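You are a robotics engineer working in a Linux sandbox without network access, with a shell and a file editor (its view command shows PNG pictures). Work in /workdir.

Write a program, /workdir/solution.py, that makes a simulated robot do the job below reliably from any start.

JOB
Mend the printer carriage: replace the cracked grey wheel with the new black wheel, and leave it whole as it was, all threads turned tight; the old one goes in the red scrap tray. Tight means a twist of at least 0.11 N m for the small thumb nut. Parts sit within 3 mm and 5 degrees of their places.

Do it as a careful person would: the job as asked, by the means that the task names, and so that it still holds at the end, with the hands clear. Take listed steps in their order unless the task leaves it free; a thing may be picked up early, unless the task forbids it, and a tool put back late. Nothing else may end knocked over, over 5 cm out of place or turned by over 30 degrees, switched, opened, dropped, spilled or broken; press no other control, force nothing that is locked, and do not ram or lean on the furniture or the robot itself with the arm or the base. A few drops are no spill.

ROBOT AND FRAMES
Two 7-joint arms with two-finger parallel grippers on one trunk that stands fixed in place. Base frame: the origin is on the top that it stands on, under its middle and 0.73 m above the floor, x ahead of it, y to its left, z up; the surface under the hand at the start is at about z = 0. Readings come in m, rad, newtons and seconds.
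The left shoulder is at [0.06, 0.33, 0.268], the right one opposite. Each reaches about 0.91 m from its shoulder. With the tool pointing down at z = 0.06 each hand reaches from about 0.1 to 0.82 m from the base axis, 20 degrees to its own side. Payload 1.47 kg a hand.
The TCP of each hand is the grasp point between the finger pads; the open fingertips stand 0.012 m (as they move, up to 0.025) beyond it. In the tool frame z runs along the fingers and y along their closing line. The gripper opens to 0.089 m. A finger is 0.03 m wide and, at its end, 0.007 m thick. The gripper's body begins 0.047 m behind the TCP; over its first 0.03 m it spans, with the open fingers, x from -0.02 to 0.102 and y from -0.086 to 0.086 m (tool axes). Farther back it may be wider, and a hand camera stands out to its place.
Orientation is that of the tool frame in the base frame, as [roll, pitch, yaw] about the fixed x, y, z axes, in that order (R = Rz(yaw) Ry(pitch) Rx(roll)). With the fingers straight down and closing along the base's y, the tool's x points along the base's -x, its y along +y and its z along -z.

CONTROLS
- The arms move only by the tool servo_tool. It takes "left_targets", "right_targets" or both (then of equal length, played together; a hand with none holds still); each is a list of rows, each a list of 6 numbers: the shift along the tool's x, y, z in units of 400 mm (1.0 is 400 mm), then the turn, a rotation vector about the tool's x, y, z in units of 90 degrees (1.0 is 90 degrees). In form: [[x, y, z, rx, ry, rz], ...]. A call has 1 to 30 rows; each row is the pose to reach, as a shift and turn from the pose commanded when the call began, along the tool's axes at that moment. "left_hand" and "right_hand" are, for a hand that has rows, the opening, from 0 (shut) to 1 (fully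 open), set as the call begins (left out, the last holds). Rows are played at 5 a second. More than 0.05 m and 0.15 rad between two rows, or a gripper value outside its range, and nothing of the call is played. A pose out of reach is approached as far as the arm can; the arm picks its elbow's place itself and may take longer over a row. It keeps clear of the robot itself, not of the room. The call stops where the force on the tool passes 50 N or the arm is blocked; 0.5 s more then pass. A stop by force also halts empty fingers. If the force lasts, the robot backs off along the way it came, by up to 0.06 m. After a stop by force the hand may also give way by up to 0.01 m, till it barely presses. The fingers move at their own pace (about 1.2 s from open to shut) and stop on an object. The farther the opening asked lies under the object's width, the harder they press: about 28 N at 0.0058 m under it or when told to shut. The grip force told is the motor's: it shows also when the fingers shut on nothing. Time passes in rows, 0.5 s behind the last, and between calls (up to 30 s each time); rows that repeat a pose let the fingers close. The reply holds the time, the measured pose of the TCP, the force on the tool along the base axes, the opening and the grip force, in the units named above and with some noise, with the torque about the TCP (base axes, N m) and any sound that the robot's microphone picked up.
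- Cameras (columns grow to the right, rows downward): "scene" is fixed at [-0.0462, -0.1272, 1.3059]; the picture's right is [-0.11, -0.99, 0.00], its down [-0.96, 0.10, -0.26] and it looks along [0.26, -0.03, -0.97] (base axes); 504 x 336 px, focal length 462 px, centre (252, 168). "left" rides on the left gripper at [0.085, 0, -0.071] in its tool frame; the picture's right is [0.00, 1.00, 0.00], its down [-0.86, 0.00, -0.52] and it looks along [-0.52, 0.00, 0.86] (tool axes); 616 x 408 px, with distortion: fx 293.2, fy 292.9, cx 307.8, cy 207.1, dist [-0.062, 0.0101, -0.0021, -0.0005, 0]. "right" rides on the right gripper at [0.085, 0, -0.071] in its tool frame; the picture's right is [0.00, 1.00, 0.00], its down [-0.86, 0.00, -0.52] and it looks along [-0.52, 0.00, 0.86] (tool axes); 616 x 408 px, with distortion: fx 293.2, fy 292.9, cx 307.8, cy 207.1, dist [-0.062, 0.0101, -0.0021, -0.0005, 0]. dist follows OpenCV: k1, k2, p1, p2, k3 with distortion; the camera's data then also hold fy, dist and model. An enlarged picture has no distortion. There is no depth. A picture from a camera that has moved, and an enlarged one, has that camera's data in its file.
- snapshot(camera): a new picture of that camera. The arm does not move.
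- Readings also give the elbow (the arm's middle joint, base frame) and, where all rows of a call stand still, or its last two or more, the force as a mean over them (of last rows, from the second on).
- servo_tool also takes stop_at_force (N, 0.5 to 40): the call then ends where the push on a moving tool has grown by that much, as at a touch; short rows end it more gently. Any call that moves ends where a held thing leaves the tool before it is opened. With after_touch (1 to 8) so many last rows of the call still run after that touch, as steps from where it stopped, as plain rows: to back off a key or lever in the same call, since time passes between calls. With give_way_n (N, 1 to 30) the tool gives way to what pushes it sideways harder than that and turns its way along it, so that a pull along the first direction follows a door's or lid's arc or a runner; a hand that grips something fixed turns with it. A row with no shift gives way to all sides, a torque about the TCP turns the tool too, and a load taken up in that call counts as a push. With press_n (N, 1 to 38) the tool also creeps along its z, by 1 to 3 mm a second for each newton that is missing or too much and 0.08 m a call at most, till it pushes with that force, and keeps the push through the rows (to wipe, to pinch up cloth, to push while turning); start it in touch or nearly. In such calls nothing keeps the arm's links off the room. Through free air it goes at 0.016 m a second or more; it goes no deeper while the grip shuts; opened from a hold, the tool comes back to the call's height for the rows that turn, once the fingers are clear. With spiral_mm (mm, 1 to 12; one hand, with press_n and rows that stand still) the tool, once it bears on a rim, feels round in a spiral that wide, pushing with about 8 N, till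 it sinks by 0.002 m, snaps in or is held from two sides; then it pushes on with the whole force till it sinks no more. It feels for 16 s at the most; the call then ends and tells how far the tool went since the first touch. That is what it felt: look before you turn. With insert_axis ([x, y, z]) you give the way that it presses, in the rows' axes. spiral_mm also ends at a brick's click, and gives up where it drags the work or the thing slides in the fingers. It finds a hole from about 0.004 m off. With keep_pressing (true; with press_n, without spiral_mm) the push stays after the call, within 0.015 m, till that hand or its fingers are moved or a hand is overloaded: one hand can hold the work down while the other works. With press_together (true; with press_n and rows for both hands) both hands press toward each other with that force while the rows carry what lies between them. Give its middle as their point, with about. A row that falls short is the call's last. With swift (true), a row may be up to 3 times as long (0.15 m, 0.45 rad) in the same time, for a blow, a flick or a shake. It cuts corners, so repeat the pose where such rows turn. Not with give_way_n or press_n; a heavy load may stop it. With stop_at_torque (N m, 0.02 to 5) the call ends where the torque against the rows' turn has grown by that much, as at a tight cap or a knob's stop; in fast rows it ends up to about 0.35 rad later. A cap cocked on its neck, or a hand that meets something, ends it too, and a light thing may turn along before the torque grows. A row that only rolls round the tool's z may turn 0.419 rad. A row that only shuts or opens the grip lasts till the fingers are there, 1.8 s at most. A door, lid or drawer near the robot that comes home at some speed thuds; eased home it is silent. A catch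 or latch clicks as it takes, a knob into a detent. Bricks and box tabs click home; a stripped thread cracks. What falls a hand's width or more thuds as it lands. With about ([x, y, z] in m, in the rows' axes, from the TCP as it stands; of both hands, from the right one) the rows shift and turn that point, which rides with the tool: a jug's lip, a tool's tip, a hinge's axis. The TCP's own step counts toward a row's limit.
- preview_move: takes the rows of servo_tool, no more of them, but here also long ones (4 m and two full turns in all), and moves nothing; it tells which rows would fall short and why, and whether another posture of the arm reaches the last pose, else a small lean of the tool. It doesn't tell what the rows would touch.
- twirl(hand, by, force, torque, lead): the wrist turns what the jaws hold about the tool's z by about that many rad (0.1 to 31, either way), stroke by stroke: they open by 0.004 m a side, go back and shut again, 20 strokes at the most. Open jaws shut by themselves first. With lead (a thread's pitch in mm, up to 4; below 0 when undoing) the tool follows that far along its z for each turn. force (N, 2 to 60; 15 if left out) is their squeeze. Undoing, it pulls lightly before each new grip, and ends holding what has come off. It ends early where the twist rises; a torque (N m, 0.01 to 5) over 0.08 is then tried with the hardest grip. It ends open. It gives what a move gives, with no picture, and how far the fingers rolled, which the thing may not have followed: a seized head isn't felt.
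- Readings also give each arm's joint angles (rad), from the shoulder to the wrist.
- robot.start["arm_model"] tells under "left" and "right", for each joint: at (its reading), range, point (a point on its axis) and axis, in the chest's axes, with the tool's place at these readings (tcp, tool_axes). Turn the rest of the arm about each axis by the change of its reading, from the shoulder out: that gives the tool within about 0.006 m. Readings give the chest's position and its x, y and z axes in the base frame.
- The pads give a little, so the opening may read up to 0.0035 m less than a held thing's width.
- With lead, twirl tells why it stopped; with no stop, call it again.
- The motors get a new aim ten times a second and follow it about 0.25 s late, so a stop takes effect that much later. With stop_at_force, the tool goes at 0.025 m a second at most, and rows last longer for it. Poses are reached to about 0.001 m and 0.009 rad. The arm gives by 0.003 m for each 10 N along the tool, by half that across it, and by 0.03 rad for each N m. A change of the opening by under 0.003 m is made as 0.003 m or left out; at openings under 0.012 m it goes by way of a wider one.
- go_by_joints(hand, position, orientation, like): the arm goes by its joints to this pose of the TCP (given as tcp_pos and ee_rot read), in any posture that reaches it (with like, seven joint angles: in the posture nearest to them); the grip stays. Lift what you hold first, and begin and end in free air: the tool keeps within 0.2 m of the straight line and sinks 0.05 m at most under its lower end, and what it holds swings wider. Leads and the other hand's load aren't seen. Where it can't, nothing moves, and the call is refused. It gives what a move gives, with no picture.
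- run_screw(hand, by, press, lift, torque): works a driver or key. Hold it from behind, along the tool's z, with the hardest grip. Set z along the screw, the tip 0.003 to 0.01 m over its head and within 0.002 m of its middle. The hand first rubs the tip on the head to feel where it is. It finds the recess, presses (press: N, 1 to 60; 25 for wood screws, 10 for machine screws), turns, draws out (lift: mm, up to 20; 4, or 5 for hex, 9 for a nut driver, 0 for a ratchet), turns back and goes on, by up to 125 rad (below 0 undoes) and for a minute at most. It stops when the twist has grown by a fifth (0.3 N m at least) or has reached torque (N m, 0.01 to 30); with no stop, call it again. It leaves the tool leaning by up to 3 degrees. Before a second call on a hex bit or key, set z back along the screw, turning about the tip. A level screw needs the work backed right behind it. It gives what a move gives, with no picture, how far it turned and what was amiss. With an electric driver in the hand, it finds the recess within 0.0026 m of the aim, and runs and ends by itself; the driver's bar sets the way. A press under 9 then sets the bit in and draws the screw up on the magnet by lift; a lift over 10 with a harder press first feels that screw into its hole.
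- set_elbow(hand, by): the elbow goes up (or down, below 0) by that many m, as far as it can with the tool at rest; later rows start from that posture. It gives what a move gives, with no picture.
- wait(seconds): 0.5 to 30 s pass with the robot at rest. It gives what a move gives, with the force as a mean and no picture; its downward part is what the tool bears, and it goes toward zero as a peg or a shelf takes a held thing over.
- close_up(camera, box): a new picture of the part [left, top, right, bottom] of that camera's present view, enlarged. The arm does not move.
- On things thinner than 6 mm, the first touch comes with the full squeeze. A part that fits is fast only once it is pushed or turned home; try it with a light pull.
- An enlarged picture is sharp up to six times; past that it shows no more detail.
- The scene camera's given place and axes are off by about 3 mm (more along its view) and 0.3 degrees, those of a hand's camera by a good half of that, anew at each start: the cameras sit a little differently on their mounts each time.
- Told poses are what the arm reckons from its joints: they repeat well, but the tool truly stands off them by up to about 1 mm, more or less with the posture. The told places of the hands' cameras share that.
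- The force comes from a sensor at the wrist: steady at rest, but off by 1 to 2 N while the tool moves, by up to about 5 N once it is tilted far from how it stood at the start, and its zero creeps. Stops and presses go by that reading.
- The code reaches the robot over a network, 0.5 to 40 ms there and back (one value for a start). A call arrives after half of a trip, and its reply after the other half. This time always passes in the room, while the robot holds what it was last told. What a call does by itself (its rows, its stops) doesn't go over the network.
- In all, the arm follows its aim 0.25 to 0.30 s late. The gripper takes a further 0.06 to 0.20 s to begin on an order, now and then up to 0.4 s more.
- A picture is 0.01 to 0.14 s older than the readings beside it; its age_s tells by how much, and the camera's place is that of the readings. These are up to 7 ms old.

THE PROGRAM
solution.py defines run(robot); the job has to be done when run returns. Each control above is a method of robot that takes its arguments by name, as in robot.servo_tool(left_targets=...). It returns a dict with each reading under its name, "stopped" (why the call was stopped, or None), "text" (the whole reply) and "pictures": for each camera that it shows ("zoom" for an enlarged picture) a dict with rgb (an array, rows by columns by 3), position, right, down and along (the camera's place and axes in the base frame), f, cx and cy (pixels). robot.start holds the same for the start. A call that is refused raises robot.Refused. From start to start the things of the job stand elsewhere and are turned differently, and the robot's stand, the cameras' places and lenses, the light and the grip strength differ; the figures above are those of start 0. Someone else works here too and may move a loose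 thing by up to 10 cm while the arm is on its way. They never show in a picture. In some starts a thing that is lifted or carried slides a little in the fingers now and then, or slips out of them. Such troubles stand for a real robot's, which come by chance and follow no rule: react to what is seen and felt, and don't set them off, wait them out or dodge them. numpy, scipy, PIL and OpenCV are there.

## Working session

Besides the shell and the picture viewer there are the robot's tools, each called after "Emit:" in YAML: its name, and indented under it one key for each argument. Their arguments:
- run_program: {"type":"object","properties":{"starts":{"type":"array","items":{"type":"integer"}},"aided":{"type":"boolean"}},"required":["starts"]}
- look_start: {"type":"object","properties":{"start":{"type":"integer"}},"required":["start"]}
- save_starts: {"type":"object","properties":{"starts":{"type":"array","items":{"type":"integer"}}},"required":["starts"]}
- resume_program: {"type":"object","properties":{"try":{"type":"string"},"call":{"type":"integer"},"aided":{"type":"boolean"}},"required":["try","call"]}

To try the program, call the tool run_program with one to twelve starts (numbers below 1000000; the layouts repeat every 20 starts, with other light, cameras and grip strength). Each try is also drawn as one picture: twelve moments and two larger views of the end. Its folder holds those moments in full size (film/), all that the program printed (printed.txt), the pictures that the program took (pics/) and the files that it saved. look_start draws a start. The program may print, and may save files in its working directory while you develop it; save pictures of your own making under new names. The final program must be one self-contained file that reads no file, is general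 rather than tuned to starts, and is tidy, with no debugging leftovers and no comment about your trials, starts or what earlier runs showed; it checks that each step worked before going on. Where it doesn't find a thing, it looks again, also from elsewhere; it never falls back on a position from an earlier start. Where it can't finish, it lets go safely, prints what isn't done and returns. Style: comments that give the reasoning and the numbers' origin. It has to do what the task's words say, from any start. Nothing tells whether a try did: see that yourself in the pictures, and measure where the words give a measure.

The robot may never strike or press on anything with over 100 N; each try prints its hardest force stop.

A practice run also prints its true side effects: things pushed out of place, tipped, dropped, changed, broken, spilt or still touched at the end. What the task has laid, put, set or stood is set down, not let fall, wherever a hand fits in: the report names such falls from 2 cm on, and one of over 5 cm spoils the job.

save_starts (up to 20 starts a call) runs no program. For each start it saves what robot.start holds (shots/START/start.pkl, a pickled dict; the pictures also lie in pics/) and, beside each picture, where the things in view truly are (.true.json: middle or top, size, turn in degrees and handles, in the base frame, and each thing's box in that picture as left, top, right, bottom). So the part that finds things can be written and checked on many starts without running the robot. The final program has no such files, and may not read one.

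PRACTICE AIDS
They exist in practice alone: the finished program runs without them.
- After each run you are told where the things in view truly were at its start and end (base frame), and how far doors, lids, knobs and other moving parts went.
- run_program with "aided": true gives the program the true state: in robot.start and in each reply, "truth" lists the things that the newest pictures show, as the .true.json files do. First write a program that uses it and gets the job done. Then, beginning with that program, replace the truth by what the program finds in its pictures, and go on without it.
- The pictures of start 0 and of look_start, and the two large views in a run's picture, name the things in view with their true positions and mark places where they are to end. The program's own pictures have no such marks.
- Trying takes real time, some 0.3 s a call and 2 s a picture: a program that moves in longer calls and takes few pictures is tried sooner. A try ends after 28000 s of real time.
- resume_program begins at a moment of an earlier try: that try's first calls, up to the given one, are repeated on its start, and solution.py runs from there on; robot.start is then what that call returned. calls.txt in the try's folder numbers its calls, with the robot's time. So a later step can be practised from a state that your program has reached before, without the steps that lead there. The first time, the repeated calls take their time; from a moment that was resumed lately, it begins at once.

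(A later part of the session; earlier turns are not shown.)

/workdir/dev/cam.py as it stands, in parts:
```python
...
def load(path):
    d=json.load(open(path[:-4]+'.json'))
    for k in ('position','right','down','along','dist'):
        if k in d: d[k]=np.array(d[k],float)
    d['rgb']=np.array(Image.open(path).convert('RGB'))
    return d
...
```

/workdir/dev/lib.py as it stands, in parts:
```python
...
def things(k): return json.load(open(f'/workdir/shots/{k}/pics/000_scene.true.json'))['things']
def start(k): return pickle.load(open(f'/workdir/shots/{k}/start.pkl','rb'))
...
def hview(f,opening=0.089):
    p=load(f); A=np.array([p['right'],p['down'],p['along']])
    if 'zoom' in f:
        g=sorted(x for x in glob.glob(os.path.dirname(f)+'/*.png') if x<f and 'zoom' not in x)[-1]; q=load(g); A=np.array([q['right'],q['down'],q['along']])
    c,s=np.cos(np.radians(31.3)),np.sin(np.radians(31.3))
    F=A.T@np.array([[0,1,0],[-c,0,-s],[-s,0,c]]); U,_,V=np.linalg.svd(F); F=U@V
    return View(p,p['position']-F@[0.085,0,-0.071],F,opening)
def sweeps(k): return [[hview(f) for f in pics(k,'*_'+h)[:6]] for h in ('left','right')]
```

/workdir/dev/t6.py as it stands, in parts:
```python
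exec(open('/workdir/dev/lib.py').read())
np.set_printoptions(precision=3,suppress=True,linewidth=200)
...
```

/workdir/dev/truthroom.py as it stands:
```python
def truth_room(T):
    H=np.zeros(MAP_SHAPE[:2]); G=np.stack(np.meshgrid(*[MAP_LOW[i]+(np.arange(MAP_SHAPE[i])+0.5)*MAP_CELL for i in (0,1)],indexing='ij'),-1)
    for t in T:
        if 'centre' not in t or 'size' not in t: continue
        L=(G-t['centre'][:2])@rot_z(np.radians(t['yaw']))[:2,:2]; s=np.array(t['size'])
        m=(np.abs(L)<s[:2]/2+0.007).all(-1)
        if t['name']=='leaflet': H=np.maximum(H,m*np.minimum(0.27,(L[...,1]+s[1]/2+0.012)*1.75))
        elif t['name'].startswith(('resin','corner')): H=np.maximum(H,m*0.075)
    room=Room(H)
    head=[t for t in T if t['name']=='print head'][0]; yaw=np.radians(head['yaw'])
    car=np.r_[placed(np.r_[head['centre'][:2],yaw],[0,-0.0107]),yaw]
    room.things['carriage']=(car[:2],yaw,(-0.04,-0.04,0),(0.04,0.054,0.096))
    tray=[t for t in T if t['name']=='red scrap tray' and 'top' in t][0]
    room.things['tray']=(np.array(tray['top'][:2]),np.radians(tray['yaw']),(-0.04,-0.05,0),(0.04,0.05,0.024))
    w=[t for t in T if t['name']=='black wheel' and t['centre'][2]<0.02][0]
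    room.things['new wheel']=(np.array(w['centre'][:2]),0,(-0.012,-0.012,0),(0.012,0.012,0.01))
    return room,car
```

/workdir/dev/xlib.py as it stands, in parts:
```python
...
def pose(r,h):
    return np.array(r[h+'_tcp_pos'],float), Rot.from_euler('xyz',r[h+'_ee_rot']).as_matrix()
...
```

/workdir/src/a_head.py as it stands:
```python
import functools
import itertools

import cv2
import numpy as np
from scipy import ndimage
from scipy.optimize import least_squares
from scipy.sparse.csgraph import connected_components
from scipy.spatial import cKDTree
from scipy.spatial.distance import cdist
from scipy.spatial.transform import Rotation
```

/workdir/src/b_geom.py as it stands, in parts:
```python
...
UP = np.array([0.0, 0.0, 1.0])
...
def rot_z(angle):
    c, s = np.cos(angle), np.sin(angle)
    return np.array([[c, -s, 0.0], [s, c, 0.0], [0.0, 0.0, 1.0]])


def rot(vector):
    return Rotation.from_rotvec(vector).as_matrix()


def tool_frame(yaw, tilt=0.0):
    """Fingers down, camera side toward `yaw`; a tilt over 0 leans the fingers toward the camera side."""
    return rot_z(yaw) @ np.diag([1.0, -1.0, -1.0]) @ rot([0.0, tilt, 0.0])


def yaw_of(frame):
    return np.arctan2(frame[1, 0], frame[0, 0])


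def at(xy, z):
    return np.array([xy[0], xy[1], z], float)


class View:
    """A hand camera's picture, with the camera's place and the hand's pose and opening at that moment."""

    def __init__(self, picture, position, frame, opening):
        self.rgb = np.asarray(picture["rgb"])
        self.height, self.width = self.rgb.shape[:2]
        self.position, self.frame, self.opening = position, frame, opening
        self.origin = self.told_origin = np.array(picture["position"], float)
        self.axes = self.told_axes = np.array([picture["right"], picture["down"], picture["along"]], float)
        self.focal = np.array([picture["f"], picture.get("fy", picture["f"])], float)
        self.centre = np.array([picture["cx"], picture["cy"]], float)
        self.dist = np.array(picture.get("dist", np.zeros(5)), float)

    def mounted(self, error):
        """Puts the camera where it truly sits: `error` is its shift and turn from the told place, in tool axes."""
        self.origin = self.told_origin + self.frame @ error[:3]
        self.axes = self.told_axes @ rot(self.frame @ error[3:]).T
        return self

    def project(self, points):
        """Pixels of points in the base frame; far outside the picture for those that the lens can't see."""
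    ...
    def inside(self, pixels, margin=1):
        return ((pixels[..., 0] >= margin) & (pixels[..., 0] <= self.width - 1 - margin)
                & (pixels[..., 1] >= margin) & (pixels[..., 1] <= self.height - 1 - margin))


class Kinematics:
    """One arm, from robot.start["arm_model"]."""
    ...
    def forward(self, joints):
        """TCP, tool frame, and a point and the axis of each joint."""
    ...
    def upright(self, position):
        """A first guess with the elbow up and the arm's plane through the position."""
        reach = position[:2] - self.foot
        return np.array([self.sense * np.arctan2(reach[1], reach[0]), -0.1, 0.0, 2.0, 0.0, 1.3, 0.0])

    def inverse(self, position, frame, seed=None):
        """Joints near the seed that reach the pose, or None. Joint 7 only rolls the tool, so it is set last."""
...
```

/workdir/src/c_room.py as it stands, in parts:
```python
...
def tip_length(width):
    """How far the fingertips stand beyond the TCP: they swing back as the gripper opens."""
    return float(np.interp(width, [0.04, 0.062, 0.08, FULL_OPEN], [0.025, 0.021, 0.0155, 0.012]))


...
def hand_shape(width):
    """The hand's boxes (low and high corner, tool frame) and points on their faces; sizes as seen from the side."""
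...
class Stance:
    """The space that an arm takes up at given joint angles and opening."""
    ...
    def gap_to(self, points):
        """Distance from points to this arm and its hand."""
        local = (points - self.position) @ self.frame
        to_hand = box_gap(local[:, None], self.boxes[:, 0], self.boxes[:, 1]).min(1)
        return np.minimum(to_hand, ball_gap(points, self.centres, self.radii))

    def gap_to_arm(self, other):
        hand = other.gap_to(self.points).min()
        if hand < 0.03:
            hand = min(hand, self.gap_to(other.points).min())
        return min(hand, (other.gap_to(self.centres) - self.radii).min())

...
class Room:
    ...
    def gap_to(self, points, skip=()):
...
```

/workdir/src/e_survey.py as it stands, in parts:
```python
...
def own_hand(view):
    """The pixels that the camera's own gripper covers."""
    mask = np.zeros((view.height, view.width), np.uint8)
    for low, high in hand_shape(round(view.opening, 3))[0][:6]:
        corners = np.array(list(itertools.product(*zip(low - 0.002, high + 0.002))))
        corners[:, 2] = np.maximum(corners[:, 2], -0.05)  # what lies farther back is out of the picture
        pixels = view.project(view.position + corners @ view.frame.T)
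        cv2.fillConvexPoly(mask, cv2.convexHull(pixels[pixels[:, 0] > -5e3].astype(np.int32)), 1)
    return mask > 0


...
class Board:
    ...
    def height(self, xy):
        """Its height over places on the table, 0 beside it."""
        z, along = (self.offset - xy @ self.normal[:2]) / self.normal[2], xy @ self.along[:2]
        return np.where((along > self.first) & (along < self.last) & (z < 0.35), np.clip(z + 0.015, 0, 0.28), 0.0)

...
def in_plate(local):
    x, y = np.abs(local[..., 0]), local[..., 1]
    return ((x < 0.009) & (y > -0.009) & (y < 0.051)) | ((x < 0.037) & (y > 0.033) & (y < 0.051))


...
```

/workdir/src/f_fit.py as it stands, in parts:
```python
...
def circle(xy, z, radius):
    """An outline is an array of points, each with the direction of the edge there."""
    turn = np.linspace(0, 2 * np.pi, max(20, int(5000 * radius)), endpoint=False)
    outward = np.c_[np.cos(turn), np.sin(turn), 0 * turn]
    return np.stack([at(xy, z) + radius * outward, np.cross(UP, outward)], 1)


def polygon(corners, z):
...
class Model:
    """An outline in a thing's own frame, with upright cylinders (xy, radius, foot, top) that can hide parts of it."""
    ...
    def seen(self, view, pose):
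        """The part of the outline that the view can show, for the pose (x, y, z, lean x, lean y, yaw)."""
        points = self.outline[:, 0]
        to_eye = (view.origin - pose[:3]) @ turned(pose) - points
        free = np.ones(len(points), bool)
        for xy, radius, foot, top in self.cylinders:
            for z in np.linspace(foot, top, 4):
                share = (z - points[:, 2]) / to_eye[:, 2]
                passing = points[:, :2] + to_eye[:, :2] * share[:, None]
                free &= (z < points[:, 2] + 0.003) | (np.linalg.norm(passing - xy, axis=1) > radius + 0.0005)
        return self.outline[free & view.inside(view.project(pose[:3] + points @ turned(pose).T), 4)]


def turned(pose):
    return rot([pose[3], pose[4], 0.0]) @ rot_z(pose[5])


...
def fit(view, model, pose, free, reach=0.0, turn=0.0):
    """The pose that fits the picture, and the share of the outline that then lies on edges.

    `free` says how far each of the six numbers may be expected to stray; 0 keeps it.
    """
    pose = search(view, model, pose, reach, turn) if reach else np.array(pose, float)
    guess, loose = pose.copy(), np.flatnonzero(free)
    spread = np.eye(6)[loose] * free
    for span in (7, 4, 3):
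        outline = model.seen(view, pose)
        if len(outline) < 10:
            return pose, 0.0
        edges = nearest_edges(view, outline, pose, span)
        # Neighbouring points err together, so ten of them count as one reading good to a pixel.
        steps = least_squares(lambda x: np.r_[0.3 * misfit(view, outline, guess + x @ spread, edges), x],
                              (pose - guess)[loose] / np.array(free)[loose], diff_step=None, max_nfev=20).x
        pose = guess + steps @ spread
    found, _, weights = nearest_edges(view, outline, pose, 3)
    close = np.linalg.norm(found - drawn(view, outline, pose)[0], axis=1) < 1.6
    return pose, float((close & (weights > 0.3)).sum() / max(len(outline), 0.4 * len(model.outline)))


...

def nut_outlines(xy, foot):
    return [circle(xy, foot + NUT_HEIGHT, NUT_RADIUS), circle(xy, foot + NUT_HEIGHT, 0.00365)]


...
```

```bash
cd /workdir; cat > src/d_parts.py <<'EOF'

# ----------------------------------------------------------------------------
# The parts. Sizes are in m, measured in close-ups. The carriage's frame has its origin under the
# stud at the foot of the T-shaped back plate, x along the T's bar and y toward that bar.
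# ----------------------------------------------------------------------------

STUDS = np.array([[0.0, 0.0], [-0.028, 0.043], [0.028, 0.043]])
STUD_RADIUS, STUD_TOP = 0.0025, 0.088
DECK_MIDDLE, DECK_HALF, DECK_Z = np.array([0.0, 0.0217]), np.array([0.040, 0.0317]), 0.044
CARRIAGE_BOX = (-0.040, -0.040, 0.0), (0.040, 0.055, 0.096)
WHEEL_RADIUS, WHEEL_HEIGHT, WHEEL_SEAT = 0.012, 0.010, 0.054
PLATE_WIDTH, PLATE_HEIGHT, PLATE_SEAT = 0.017, 0.012, 0.064
PLATE_OUTLINE = np.array([[-0.0085, -0.0085], [0.0085, -0.0085], [0.0085, 0.0345], [0.037, 0.0345],
                          [0.037, 0.0515], [-0.037, 0.0515], [-0.037, 0.0345], [-0.0085, 0.0345]])
NUT_RADIUS, NUT_HEIGHT, NUT_SEAT = 0.011, 0.014, 0.0767
PITCH, TURNS = 0.0008, 6  # the nut comes free after six turns, 0.0048 m up
TRAY_HALF, TRAY_HEIGHT, TRAY_FLOOR = np.array([0.040, 0.050]), 0.024, 0.004


def placed(pose, local):
    """Points of a thing's own x-y plane in the base's, for the pose (x, y, yaw)."""
    return pose[:2] + np.asarray(local) @ rot_z(pose[2])[:2, :2].T
EOF
python - <<'EOF'
s=open('/workdir/src/f_fit.py').read()
a=s.index('def nut_outlines')
s=s[:a]+'''def nut_outlines(xy=(0, 0), foot=0.0):
    """The top's rim, just inside the knurl, and the bore's chamfer."""
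    return [circle(xy, foot + NUT_HEIGHT, radius) for radius in (0.0107, 0.00365)]


def wheel_outlines(xy=(0, 0), foot=0.0):
    """The bearing's two bright rings, and the edge of the tyre's flat side."""
    return [circle(xy, foot + WHEEL_HEIGHT, radius) for radius in (0.00355, 0.00465, 0.00675, 0.00755, 0.0098)]


def plate_outlines(foot=0.0):
    top = foot + PLATE_HEIGHT
    return [polygon(PLATE_OUTLINE, top)] + [circle(xy, top, 0.0037) for xy in STUDS]


def carriage_model(wheels, plate, nuts):
    """The carriage with the wheels (three flags), the plate and the nuts (three heights or None) that are on it."""
    corners = DECK_MIDDLE + (DECK_HALF - 0.0004) * np.array([[-1, -1], [1, -1], [1, 1], [-1, 1]])
    outlines, cylinders = [polygon(corners, DECK_Z + 0.002)], []
    for xy, wheel, nut in zip(STUDS, wheels, nuts):
        cylinders.append((xy, STUD_RADIUS, WHEEL_SEAT, STUD_TOP))
        if wheel:
            cylinders.append((xy, WHEEL_RADIUS, WHEEL_SEAT, WHEEL_SEAT + WHEEL_HEIGHT))
        if nut is None:
            outlines.append(circle(xy, STUD_TOP, 0.0015))
        else:
            outlines += nut_outlines(xy, nut)
            cylinders.append((xy, NUT_RADIUS, nut, nut + NUT_HEIGHT))
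        if not plate:
            outlines += wheel_outlines(xy, WHEEL_SEAT) if wheel else [circle(xy, WHEEL_SEAT, 0.006)]
    if plate:
        outlines += plate_outlines(PLATE_SEAT)
        spine = [(0, y) for y in np.linspace(0, 0.043, 6)] + [(x, 0.043) for x in np.linspace(-0.028, 0.028, 8)]
        cylinders += [(np.array(xy), 0.01, PLATE_SEAT, PLATE_SEAT + PLATE_HEIGHT) for xy in spine]
    return Model(outlines, cylinders)


def brightness(view, points):
    pixels = view.project(points).astype(np.float32)[None]
    return cv2.remap(view.rgb.mean(-1).astype(np.float32), pixels, None, cv2.INTER_LINEAR)[0]


def tyre_shade(view, pose):
    """A wheel's bevel against its bright ring. Glare lights up a black tyre's flat side, but never all its bevel."""
    bevel = brightness(view, pose[:3] + circle((0, 0), WHEEL_HEIGHT - 0.001, 0.011)[:, 0])
    ring = brightness(view, pose[:3] + circle((0, 0), WHEEL_HEIGHT, 0.00715)[:, 0])
    return float(np.percentile(bevel, 40) / max(np.median(ring), 1.0))
'''
s=s.replace('''        return self.outline[free & view.inside(view.project(pose[:3] + points @ turned(pose).T), 4)]
''','''        points = pose[:3] + points @ turned(pose).T
        free &= view.inside(view.project(points), 4)
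        # The hand's fingers and what they hold: does the line of sight cross one of their boxes?
        local, eye = (points - view.position) @ view.frame, (view.origin - view.position) @ view.frame
        sight = np.where(np.abs(eye - local) < 1e-9, 1e-9, eye - local)
        for low, high in view.hiders:
            entry, leave = np.sort([(low - local) / sight, (high - local) / sight], axis=0)
            free &= np.maximum(entry.max(1), 0.02) > leave.min(1)
        return self.outline[free]
''').replace(", diff_step=None","")
open('/workdir/src/f_fit.py','w').write(s)
s=open('/workdir/src/b_geom.py').read()
s=s.replace('''    """A hand camera's picture, with the camera's place and the hand's pose and opening at that moment."""

    def __init__(self, picture, position, frame, opening):''','''    """A hand camera's picture, with the camera's place, the tool's pose, and the tool-frame boxes in the way."""

    def __init__(self, picture, position, frame, hiders):''').replace("self.position, self.frame, self.opening = position, frame, opening","self.position, self.frame, self.hiders = position, frame, hiders")
open('/workdir/src/b_geom.py','w').write(s)
s=open('/workdir/src/e_survey.py').read()
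s=s.replace("for low, high in hand_shape(round(view.opening, 3))[0][:6]:","for low, high in view.hiders:")
s=s.replace("return ((x < 0.009) & (y > -0.009) & (y < 0.051)) | ((x < 0.037) & (y > 0.033) & (y < 0.051))","return ((x < 0.009) & (y > -0.009) & (y < 0.052)) | ((x < 0.037) & (y > 0.034) & (y < 0.052))")
open('/workdir/src/e_survey.py','w').write(s)
s=open('/workdir/dev/lib.py').read()
s=s.replace("F,opening)","F,hand_shape(opening)[0][:6])")
open('/workdir/dev/lib.py','w').write(s)
EOF
cat > src/g_arm.py <<'EOF'

# ----------------------------------------------------------------------------
# An arm with its hand and camera
# ----------------------------------------------------------------------------

ROLL_LIMIT = 2.8  # joint 7 ends at 3.05 rad, and the arm swings its elbow before it gets there
LEAST_GAP = 0.004


class Stuck(Exception):
    """A step can't be done as planned."""


class Dropped(Stuck):
    """What the hand held is gone."""


class Arm:
    def __init__(self, robot, name, readings):
        self.robot, self.name, self.readings = robot, name, readings  # both arms share the readings
        self.kinematics = Kinematics(robot.start, name)
        self.side = 1 if name == "left" else -1
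        self.other = self.room = None
        self.load = None  # (part, its origin and its axes in the tool frame)
        self.mount_error = np.zeros(6)
        self.first_view = View(robot.start["pictures"][name], self.position, self.frame, ())

    position = property(lambda self: np.array(self.readings[self.name + "_tcp_pos"], float))
    frame = property(lambda self: Rotation.from_euler("xyz", self.readings[self.name + "_ee_rot"]).as_matrix())
    joints = property(lambda self: np.array(self.readings[self.name + "_joint angles"], float))
    width = property(lambda self: float(self.readings[self.name + "_width"]))

    def call(self, control, **arguments):
        try:
            reply = getattr(self.robot, control)(**arguments)
        except self.robot.Refused as refusal:
            raise Stuck(f"the robot refused a move: {refusal}") from None
        self.readings.update(reply)
        return reply

    # ---- camera

    def view(self, picture, past_load=False):
        hiders = list(hand_shape(round(self.width, 3))[0][:6])
        if self.load and past_load:
            part, origin, axes = self.load
            for low, high in part.blocks:
                corners = origin + np.array(list(itertools.product(*zip(low, high)))) @ axes.T
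                hiders.append((corners.min(0) - 0.002, corners.max(0) + 0.002))
        return View(picture, self.position, self.frame, hiders).mounted(self.mount_error)

    def snapshot(self):
        return self.view(self.robot.snapshot(camera=self.name)["pictures"][self.name], True)

    def close_up(self, points, margin, past_load=True):
        """An enlarged picture of the points and `margin` m round them."""
        lens, local = self.first_view, (points - self.position) @ self.frame
        points = lens.position + local @ lens.frame.T
        pixels, size = lens.project(points), np.array([lens.width, lens.height])
        pad = margin * lens.focal[0] / np.linalg.norm(points - lens.origin, axis=1).min()
        # Past six times the picture gets no sharper.
        half = size / 2 * np.clip(((np.ptp(pixels, axis=0) + 2 * pad) / size).max(), 1 / 6, 1)
        middle = np.clip((pixels.min(0) + pixels.max(0)) / 2, half, size - half)
        box = [int(round(edge)) for edge in (*(middle - half), *(middle + half))]
        return self.view(self.robot.close_up(camera=self.name, box=box)["pictures"]["zoom"], past_load)

    # ---- plain moves

    def rows(self, steps, width=None, **options):
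        """Plays rows of (shift in m, turn in rad), in the tool's axes. Tells whether the call was stopped."""
        options[self.name + "_targets"] = (np.array(steps, float) / ([0.4] * 3 + [np.pi / 2] * 3)).tolist()
        if width is not None:
            options[self.name + "_hand"] = float(np.clip(width / FULL_OPEN, 0, 1))
        return bool(self.call("servo_tool", **options)["stopped"])

    def grip(self, width):
        self.rows([np.zeros(6)], width)

    def weight(self):
        """The upward force on the tool, as a mean at rest."""
        self.rows([np.zeros(6)] * 2)
        return self.readings.get(self.name + "_mean force", self.readings[self.name + "_wrist_force"])[2]

    def follow(self, poses, width=None, **options):
        """Plays poses as rows, twenty to a call so that no call turns the tool by half a turn."""
        for first in range(0, len(poses), 20):
            position, frame = self.position, self.frame
            steps = [np.r_[(p - position) @ frame, Rotation.from_matrix(frame.T @ f).as_rotvec()]
                     for p, f in poses[first:first + 20]]
            if self.rows(steps, width, **options):
                self.check_load()
                return True
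        return False

    def move(self, position, frame=None, width=None, step=0.03, **options):
        """A short straight move."""
        frame = self.frame if frame is None else frame
        return self.follow(line(self.position, self.frame, position, frame, step), width, **options)

    def settle(self, position, frame, width=None):
        """Goes to a pose, and once more if it is off by over 0.3 mm or 0.3 degrees."""
        for _ in range(3):
            if self.move(position, frame, width):
                raise Stuck(f"the {self.name} hand met something")
            if np.linalg.norm(self.position - position) < 0.0003 and np.abs(self.frame - frame).max() < 0.005:
                return

    def feel_down(self, depth, force=3.0, step=0.0012):
        """Goes down till it touches; short rows keep the late stop gentle. Tells whether it touched."""
        return self.move(self.position - depth * UP, step=step, stop_at_force=force)

    def check_load(self):
        # A held part keeps the jaws within 0.0035 m of its width; they are told 0.006 m less.
        if self.load and self.width < self.load[0].width - 0.0045:
            part, self.load = self.load[0], None
            part.pose = None
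            part.last_seen = self.position[:2]
            raise Dropped(f"the {part.name} slipped out of the fingers")

    # ---- moves that are checked against the room

    def stance(self, joints=None, width=None):
        return Stance(self.kinematics, self.joints if joints is None else joints, self.width if width is None else width)

    def gap(self, joints, width=None, skip=(), other=None):
        stance = self.stance(joints, width)
        return min(self.room.gap(stance, skip), stance.gap_to_arm(other or self.other.stance()))

    def path_gap(self, poses, joints, width, skip):
        """The least clearance along poses, and the joints at their end."""
        least, other = np.inf, self.other.stance()
        for position, frame in poses:
            ahead = self.kinematics.inverse(position, frame, joints)
            if ahead is None or abs(ahead[6] - joints[6]) > 1.0 or abs(ahead[6]) > max(2.97, abs(joints[6])):
                return -1.0, joints
            joints, least = ahead, min(least, self.gap(ahead, width, skip, other))
            if least < 0:
                break
        return least, joints

    def travel(self, position, frame, width=None, skip=()):
        """Up, across and down, at the lowest level that keeps 0.012 m clear, else by the clearest way."""
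        here, facing, best = self.position, self.frame, (-1.0, None)
        wider = max(self.width, width or 0)
        # Where the way begins or ends in a tight spot, it can't be asked to be any clearer than that.
        goal = self.kinematics.inverse(position, frame, self.joints)
        if goal is None:
            raise Stuck(f"the {self.name} hand can't reach {position.round(3)}")
        enough = min(0.012, self.gap(self.joints, wider, skip) - 0.001, self.gap(goal, wider, skip) - 0.001)
        low = max(here[2], position[2])
        levels = [low] + [z for z in (0.15, 0.2, 0.26, 0.34) if z > low + 0.01]
        if self.load:  # what hangs from the fingers has to pass over the carriage's studs too
            levels = [z for z in levels if z > 0.125 or np.linalg.norm((position - here)[:2]) < 0.03] or [low]
        for detour, level, long_way in itertools.product((False, True), levels, (False, True)):
            stops = [(here, facing), (at(here, level), facing), (at(position, level), frame), (position, frame)]
            if detour:  # round the mast and the arm's own column, by way of the open middle
                stops.insert(2, (at((0.33, (here[1] + position[1]) / 2), level), facing))
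            legs = [line(*a, *b, 0.035, long_way and b[1] is not a[1]) for a, b in zip(stops, stops[1:])
                    if np.linalg.norm(a[0] - b[0]) > 0.002 or a[1] is not b[1]]
            gap = self.path_gap(sum(legs, []), self.joints, wider, skip)[0]
            if gap > best[0]:
                best = (gap, legs)
            if gap >= max(enough, 0.001):
                break
        if best[0] < 0.001:
            raise Stuck(f"the {self.name} hand has no clear way to {position.round(3)}")
        for leg in best[1]:
            if self.follow(leg, width):
                raise Stuck(f"the {self.name} hand met something on its way")
        self.check_load()

    def jump(self, *ways):
        """By the joints along the clearest of the ways (lists of joint angles), for changes of posture."""
        other = self.other.stance()

        def clearance(way):
            return min(self.gap(a + (b - a) * k, other=other) for a, b in zip([self.joints, *way], way)
                       for k in np.linspace(0, 1, int(np.abs(b - a).max() / 0.08) + 2)[1:])

        gaps = [min(clearance(way), 0.03) for way in ways]
        if max(gaps) < LEAST_GAP:
            raise Stuck(f"the {self.name} arm has no clear way to its next posture")
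        for joints in ways[int(np.argmax(gaps))]:
            self.go_by_joints(joints)

    def go_by_joints(self, joints):
        position, frame = self.kinematics.forward(joints)[:2]
        if self.call("go_by_joints", hand=self.name, position=position.tolist(), like=joints.tolist(),
                     orientation=Rotation.from_matrix(frame).as_euler("xyz").tolist())["stopped"]:
            raise Stuck(f"the {self.name} arm met something on its way")

    def frames_for(self, position, width, yaws=None, tilt=0.0, skip=(), rise=0.045):
        """Tool frames at a position, clear there and `rise` above it; those that need least turning come first."""
        found, other = [], self.other.stance()
        seeds = [self.kinematics.upright(position)] * 2
        for yaw in np.radians(np.arange(0, 360, 15)) if yaws is None else yaws:
            frame = tool_frame(yaw, tilt)
            joints = [self.kinematics.inverse(position + z * UP, frame, seed) for z, seed in zip((0, rise), seeds)]
            if any(j is None or abs(j[6]) > ROLL_LIMIT for j in joints):
                continue
            seeds = seeds if tilt else joints
            gap = min(self.gap(j, width, skip, other) for j in joints)
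            if gap >= LEAST_GAP:
                found.append((min(gap, 0.02) - 0.001 * abs(joints[1][6] - self.joints[6]) - 0.0005 * abs(joints[1][6]), frame))
        return [frame for _, frame in sorted(found, key=lambda item: -item[0])]


def line(position, frame, to_position, to_frame, step, long_way=False):
    """Poses along a straight move, `step` m and 0.13 rad apart at most; `long_way` rolls the other way round."""
    swing = np.cross(frame[:, 2], to_frame[:, 2])
    swing *= np.arctan2(np.linalg.norm(swing), frame[:, 2] @ to_frame[:, 2]) / max(np.linalg.norm(swing), 1e-9)
    roll = yaw_of((rot(swing) @ frame).T @ to_frame)
    if long_way:
        roll -= np.copysign(2 * np.pi, roll)
    count = max(np.linalg.norm(to_position - position) / step, np.hypot(np.linalg.norm(swing), roll) / 0.13, 1)
    return [(position + (to_position - position) * k, rot(swing * k) @ frame @ rot_z(roll * k))
            for k in np.linspace(0, 1, int(np.ceil(count)) + 1)[1:]]
EOF
cat > src/h_plan.py <<'EOF'

# ----------------------------------------------------------------------------
# Who holds, who turns, and from where
# ----------------------------------------------------------------------------

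TIP_ABOVE = 0.003  # fingertips end this far over a part's underside, clear of what it rests on
GRIP_RISE = TIP_ABOVE + tip_length(0.02)  # so the TCP stands this far over it
NUT_OPEN = 0.032
ROLLS = np.linspace(-ROLL_LIMIT, ROLL_LIMIT, 39)
WRENCH_ROLL = 0.6  # a nut goes from snug to tight in 0.2 rad, so three times that is room enough


def rolled_stances(kinematics, xy):
    """The arm gripping a nut at xy, at each of the ROLLS of its last joint."""
    joints = kinematics.inverse(at(xy, NUT_SEAT + GRIP_RISE), tool_frame(0))
    return [] if joints is None else [Stance(kinematics, np.r_[joints[:6], roll], NUT_OPEN) for roll in ROLLS]


def free_stroke(gaps):
    """The first and the last of the ROLLS in the longest stretch that keeps 0.01 m clear."""
    labels, count = ndimage.label(np.array(gaps) > 0.01)
    if not count:
        return 0, 0
    return tuple(np.flatnonzero(labels == np.argmax(np.bincount(labels)[1:]) + 1)[[0, -1]])


def hold_pose(carriage, side, slope):
    """Where a hand pinches the deck's edges from one of its four sides, sloping down toward it, camera below.

    That way all of the hand stays behind its fingertips, and the other hand gets at every nut.
    """
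    inward = rot_z(side * np.pi / 2)[:2, 0]
    depth, width = abs(inward) @ DECK_HALF, 2 * abs(inward[::-1]) @ DECK_HALF
    # The pads' upper corners overlap the deck by 0.012 m, at its height.
    ahead = tip_length(width) * np.cos(slope) + 0.015 * np.sin(slope)
    below = tip_length(width) * np.sin(slope) - 0.015 * np.cos(slope)
    position = at(placed(carriage, DECK_MIDDLE - inward * (depth - 0.012 + ahead)), DECK_Z + 0.001 + below)
    return position, tool_frame(carriage[2] + side * np.pi / 2 + np.pi, slope - np.pi / 2), width


def backed_off(position, frame):
    return position - 0.035 * frame[:, 2] + 0.02 * UP


def holding_stances(room, kinematics, carriage):
    """(side, slope, stance, joints before it, clearance) for the postures in which an arm can hold the carriage."""
    for side, slope in itertools.product(range(4), np.radians([42, 48])):
        position, frame, _ = hold_pose(carriage, side, slope)
        boxes, points = hand_shape(FULL_OPEN)
        if room.gap_to(position + points @ frame.T, ["carriage"]).min() < LEAST_GAP:
            continue
        tried = []
        for swivel, flip in itertools.product((0.0, -0.8, 0.8), (0.0, -2.0, 2.0)):
            seed = kinematics.upright(position - 0.25 * frame[:, 2]) + [-swivel, 0, swivel, 0, flip, 0, 0]
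            joints = kinematics.inverse(position, frame, seed)
            if joints is None or any(np.abs(joints - known).max() < 0.25 for known in tried):
                continue
            tried.append(joints)
            before = kinematics.inverse(backed_off(position, frame), frame, joints)
            # With joint 6 near 0, joints 5 and 7 line up, and small moves would swing the wrist about.
            if before is None or np.abs([joints[[4, 6]], before[[4, 6]]]).max() > ROLL_LIMIT or joints[5] < 0.25:
                continue
            stance = Stance(kinematics, joints, FULL_OPEN)
            gap = min(room.gap(stance, ["carriage"]), room.gap(Stance(kinematics, before, FULL_OPEN), ["carriage"]))
            if gap >= LEAST_GAP:
                yield side, slope, stance, before, gap


def plan_holds(room, holder, worker, carriage):
    """The ways for one arm to hold the carriage while the other wrenches each nut, the roomiest first."""
    holds = list(holding_stances(room, holder.kinematics, carriage))
    over = [rolled_stances(worker.kinematics, xy) for xy in placed(carriage, STUDS)] if holds else [[]]
    if not all(over):
        return []
    alone = [[room.gap(stance, ["carriage"]) for stance in row] for row in over]
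    stroke = min(np.diff(ROLLS[list(free_stroke(row))])[0] for row in alone)
    window, plans = int(round(WRENCH_ROLL / (ROLLS[1] - ROLLS[0]))) + 1, []
    for side, slope, held, before, gap in holds if stroke > 1.5 else []:
        yaws = []
        # The links are only roughly known, and the arms pick their elbows' places, so keep the two well apart.
        links = min((cdist(row[0].centres, held.centres) - row[0].radii[:, None] - held.radii).min() for row in over)
        for row, free in zip(over, alone):
            if min(gap, links - 0.015) < LEAST_GAP:
                break
            # The turning hand's camera has to point away from the holding hand.
            gaps = [min(g, s.gap_to_arm(held)) if s.frame[:, 0] @ held.frame[:, 2] > 0 else -1 for s, g in zip(row, free)]
            worst = ndimage.minimum_filter1d(np.array(gaps, float), window, mode="constant", cval=-1)
            best = np.argmax(np.minimum(worst, 0.03) - 0.0005 * np.abs(ROLLS))
            gap = min(gap, worst[best])
            yaws.append(yaw_of(row[best].frame) - carriage[2])
        if len(yaws) == 3 and gap >= LEAST_GAP:
            merit = min(gap, 0.01) + 0.001 * stroke + 0.03 * min(links, 0.1)
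            plans.append(SimpleNamespace(holder=holder, worker=worker, side=side, slope=slope, before=before,
                                         yaws=yaws, gap=gap, merit=merit))
    return sorted(plans, key=lambda plan: -plan.merit)
EOF
sed -i 's/^import itertools/import itertools\nfrom types import SimpleNamespace/' src/a_head.py
cat > dev/t2.py <<'EOF'
exec(open('/workdir/dev/lib.py').read()); exec(open('/workdir/dev/truthroom.py').read())
for k in map(int,sys.argv[1:]):
    s=start(k); A=[SimpleNamespace(name=h,kinematics=Kinematics(s,h)) for h in ('left','right')]; room,car=truth_room(things(k)); t=time.time()
    P=plan_holds(room,A[0],A[1],car)+plan_holds(room,A[1],A[0],car); best={}
    for p in P: best.setdefault((p.holder.name[0],p.side),p)
    print(k,round(time.time()-t,1),len(P),[(*key,int(np.degrees(p.slope)+.5),round(float(p.gap)*1000),round(float(p.merit)*1000)) for key,p in best.items()])
EOF
python dev/t2.py $(seq 0 9) > /tmp/a & python dev/t2.py $(seq 10 19) > /tmp/b; wait; cat /tmp/a /tmp/b
```

```text
0 2.9 8 [('l', 0, 42, 10, 17)]
1 3.6 2 [('l', 2, 42, 10, 17), ('r', 3, 42, 7, 14)]
2 2.6 8 [('l', 1, 42, 8, 17), ('l', 2, 42, 10, 17)]
3 2.6 10 [('l', 0, 42, 10, 19), ('l', 1, 42, 8, 15)]
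4 1.1 0 []
5 1.5 2 [('l', 0, 42, 10, 17)]
6 1.9 11 [('l', 1, 42, 8, 15), ('l', 0, 48, 4, 12), ('r', 2, 48, 4, 11)]
7 3.3 1 [('r', 3, 42, 7, 14)]
8 2.2 5 [('l', 0, 42, 10, 18), ('r', 0, 42, 10, 16)]
9 1.5 7 [('l', 2, 42, 10, 17), ('l', 1, 42, 8, 15), ('r', 2, 42, 10, 17)]
10 0.9 0 []
11 1.9 6 [('l', 3, 42, 7, 15), ('r', 3, 42, 7, 15)]
12 1.5 1 [('l', 0, 48, 5, 11)]
13 2.9 5 [('l', 0, 48, 4, 11), ('r', 3, 42, 7, 14)]
14 1.3 0 []
15 2.5 11 [('l', 0, 42, 8, 15), ('r', 2, 42, 10, 17)]
16 2.5 0 []
17 1.5 7 [('l', 1, 42, 8, 15), ('r', 2, 42, 10, 17)]
18 3.9 28 [('l', 0, 42, 10, 18), ('l', 1, 42, 9, 15), ('r', 2, 42, 10, 19), ('r', 1, 42, 9, 15)]
19 2.8 18 [('l', 0, 42, 10, 18), ('r', 2, 42, 5, 14)]
```

```bash
cd /workdir; ls -la . src dev | head -120; wc -l src/*.py
```

```text
.:
total 44
drwxr-xr-x  8 agent agent  4096 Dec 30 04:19 .
drwxr-xr-x 22 root  root   4096 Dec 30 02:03 ..
drwxr-xr-x  2 agent agent  4096 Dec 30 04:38 dev
drwxr-xr-x  2 agent agent  4096 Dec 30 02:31 pics
drwxr-xr-x 29 agent agent  4096 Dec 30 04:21 runs
drwxr-xr-x 22 agent agent  4096 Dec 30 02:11 shots
-rw-r--r--  1 agent agent 10723 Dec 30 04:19 solution.py
drwxr-xr-x  2 agent agent  4096 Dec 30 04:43 src
drwxr-xr-x  3 agent agent  4096 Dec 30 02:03 start0

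dev:
total 112
drwxr-xr-x 2 agent agent 4096 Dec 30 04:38 .
drwxr-xr-x 8 agent agent 4096 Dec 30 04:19 ..
-rw-r--r-- 1 agent agent  888 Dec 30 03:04 cam.py
-rw-r--r-- 1 agent agent 1263 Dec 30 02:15 e1.py
-rw-r--r-- 1 agent agent 1238 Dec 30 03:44 e10.py
-rw-r--r-- 1 agent agent  184 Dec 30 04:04 e11.py
-rw-r--r-- 1 agent agent  730 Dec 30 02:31 e2.py
-rw-r--r-- 1 agent agent 2205 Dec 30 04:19 e20.py
-rw-r--r-- 1 agent agent  374 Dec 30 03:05 e3.py
-rw-r--r-- 1 agent agent  692 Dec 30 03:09 e4.py
-rw-r--r-- 1 agent agent  551 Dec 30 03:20 e5.py
-rw-r--r-- 1 agent agent 1231 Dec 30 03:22 e6.py
-rw-r--r-- 1 agent agent 1419 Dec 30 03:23 e7.py
-rw-r--r-- 1 agent agent  448 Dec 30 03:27 e8.py
-rw-r--r-- 1 agent agent  986 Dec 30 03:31 e9.py
-rw-r--r-- 1 agent agent  737 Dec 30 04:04 kin0.py
-rw-r--r-- 1 agent agent 1497 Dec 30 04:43 lib.py
-rw-r--r-- 1 agent agent  535 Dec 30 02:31 mont.py
-rw-r--r-- 1 agent agent  911 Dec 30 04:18 ov.py
-rw-r--r-- 1 agent agent  701 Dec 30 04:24 ov2.py
-rw-r--r-- 1 agent agent  568 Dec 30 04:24 t1.py
-rw-r--r-- 1 agent agent  561 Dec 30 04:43 t2.py
-rw-r--r-- 1 agent agent 1284 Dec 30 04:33 t3.py
-rw-r--r-- 1 agent agent  802 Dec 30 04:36 t4.py
-rw-r--r-- 1 agent agent 1919 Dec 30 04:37 t5.py
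-rw-r--r-- 1 agent agent 2629 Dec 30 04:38 t6.py
-rw-r--r-- 1 agent agent 1163 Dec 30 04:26 truthroom.py
-rw-r--r-- 1 agent agent 2915 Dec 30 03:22 xlib.py

src:
total 80
drwxr-xr-x 2 agent agent  4096 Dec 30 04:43 .
drwxr-xr-x 8 agent agent  4096 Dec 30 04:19 ..
-rw-r--r-- 1 agent agent   341 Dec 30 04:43 a_head.py
-rw-r--r-- 1 agent agent  5938 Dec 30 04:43 b_geom.py
-rw-r--r-- 1 agent agent  6676 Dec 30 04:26 c_room.py
-rw-r--r-- 1 agent agent  1308 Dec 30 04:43 d_parts.py
-rw-r--r-- 1 agent agent 13762 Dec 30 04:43 e_survey.py
-rw-r--r-- 1 agent agent 11050 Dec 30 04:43 f_fit.py
-rw-r--r-- 1 agent agent 11609 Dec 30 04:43 g_arm.py
-rw-r--r-- 1 agent agent  5403 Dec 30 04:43 h_plan.py
   13 src/a_head.py
  124 src/b_geom.py
  124 src/c_room.py
   22 src/d_parts.py
  277 src/e_survey.py
  218 src/f_fit.py
  217 src/g_arm.py
   95 src/h_plan.py
 1090 total
```

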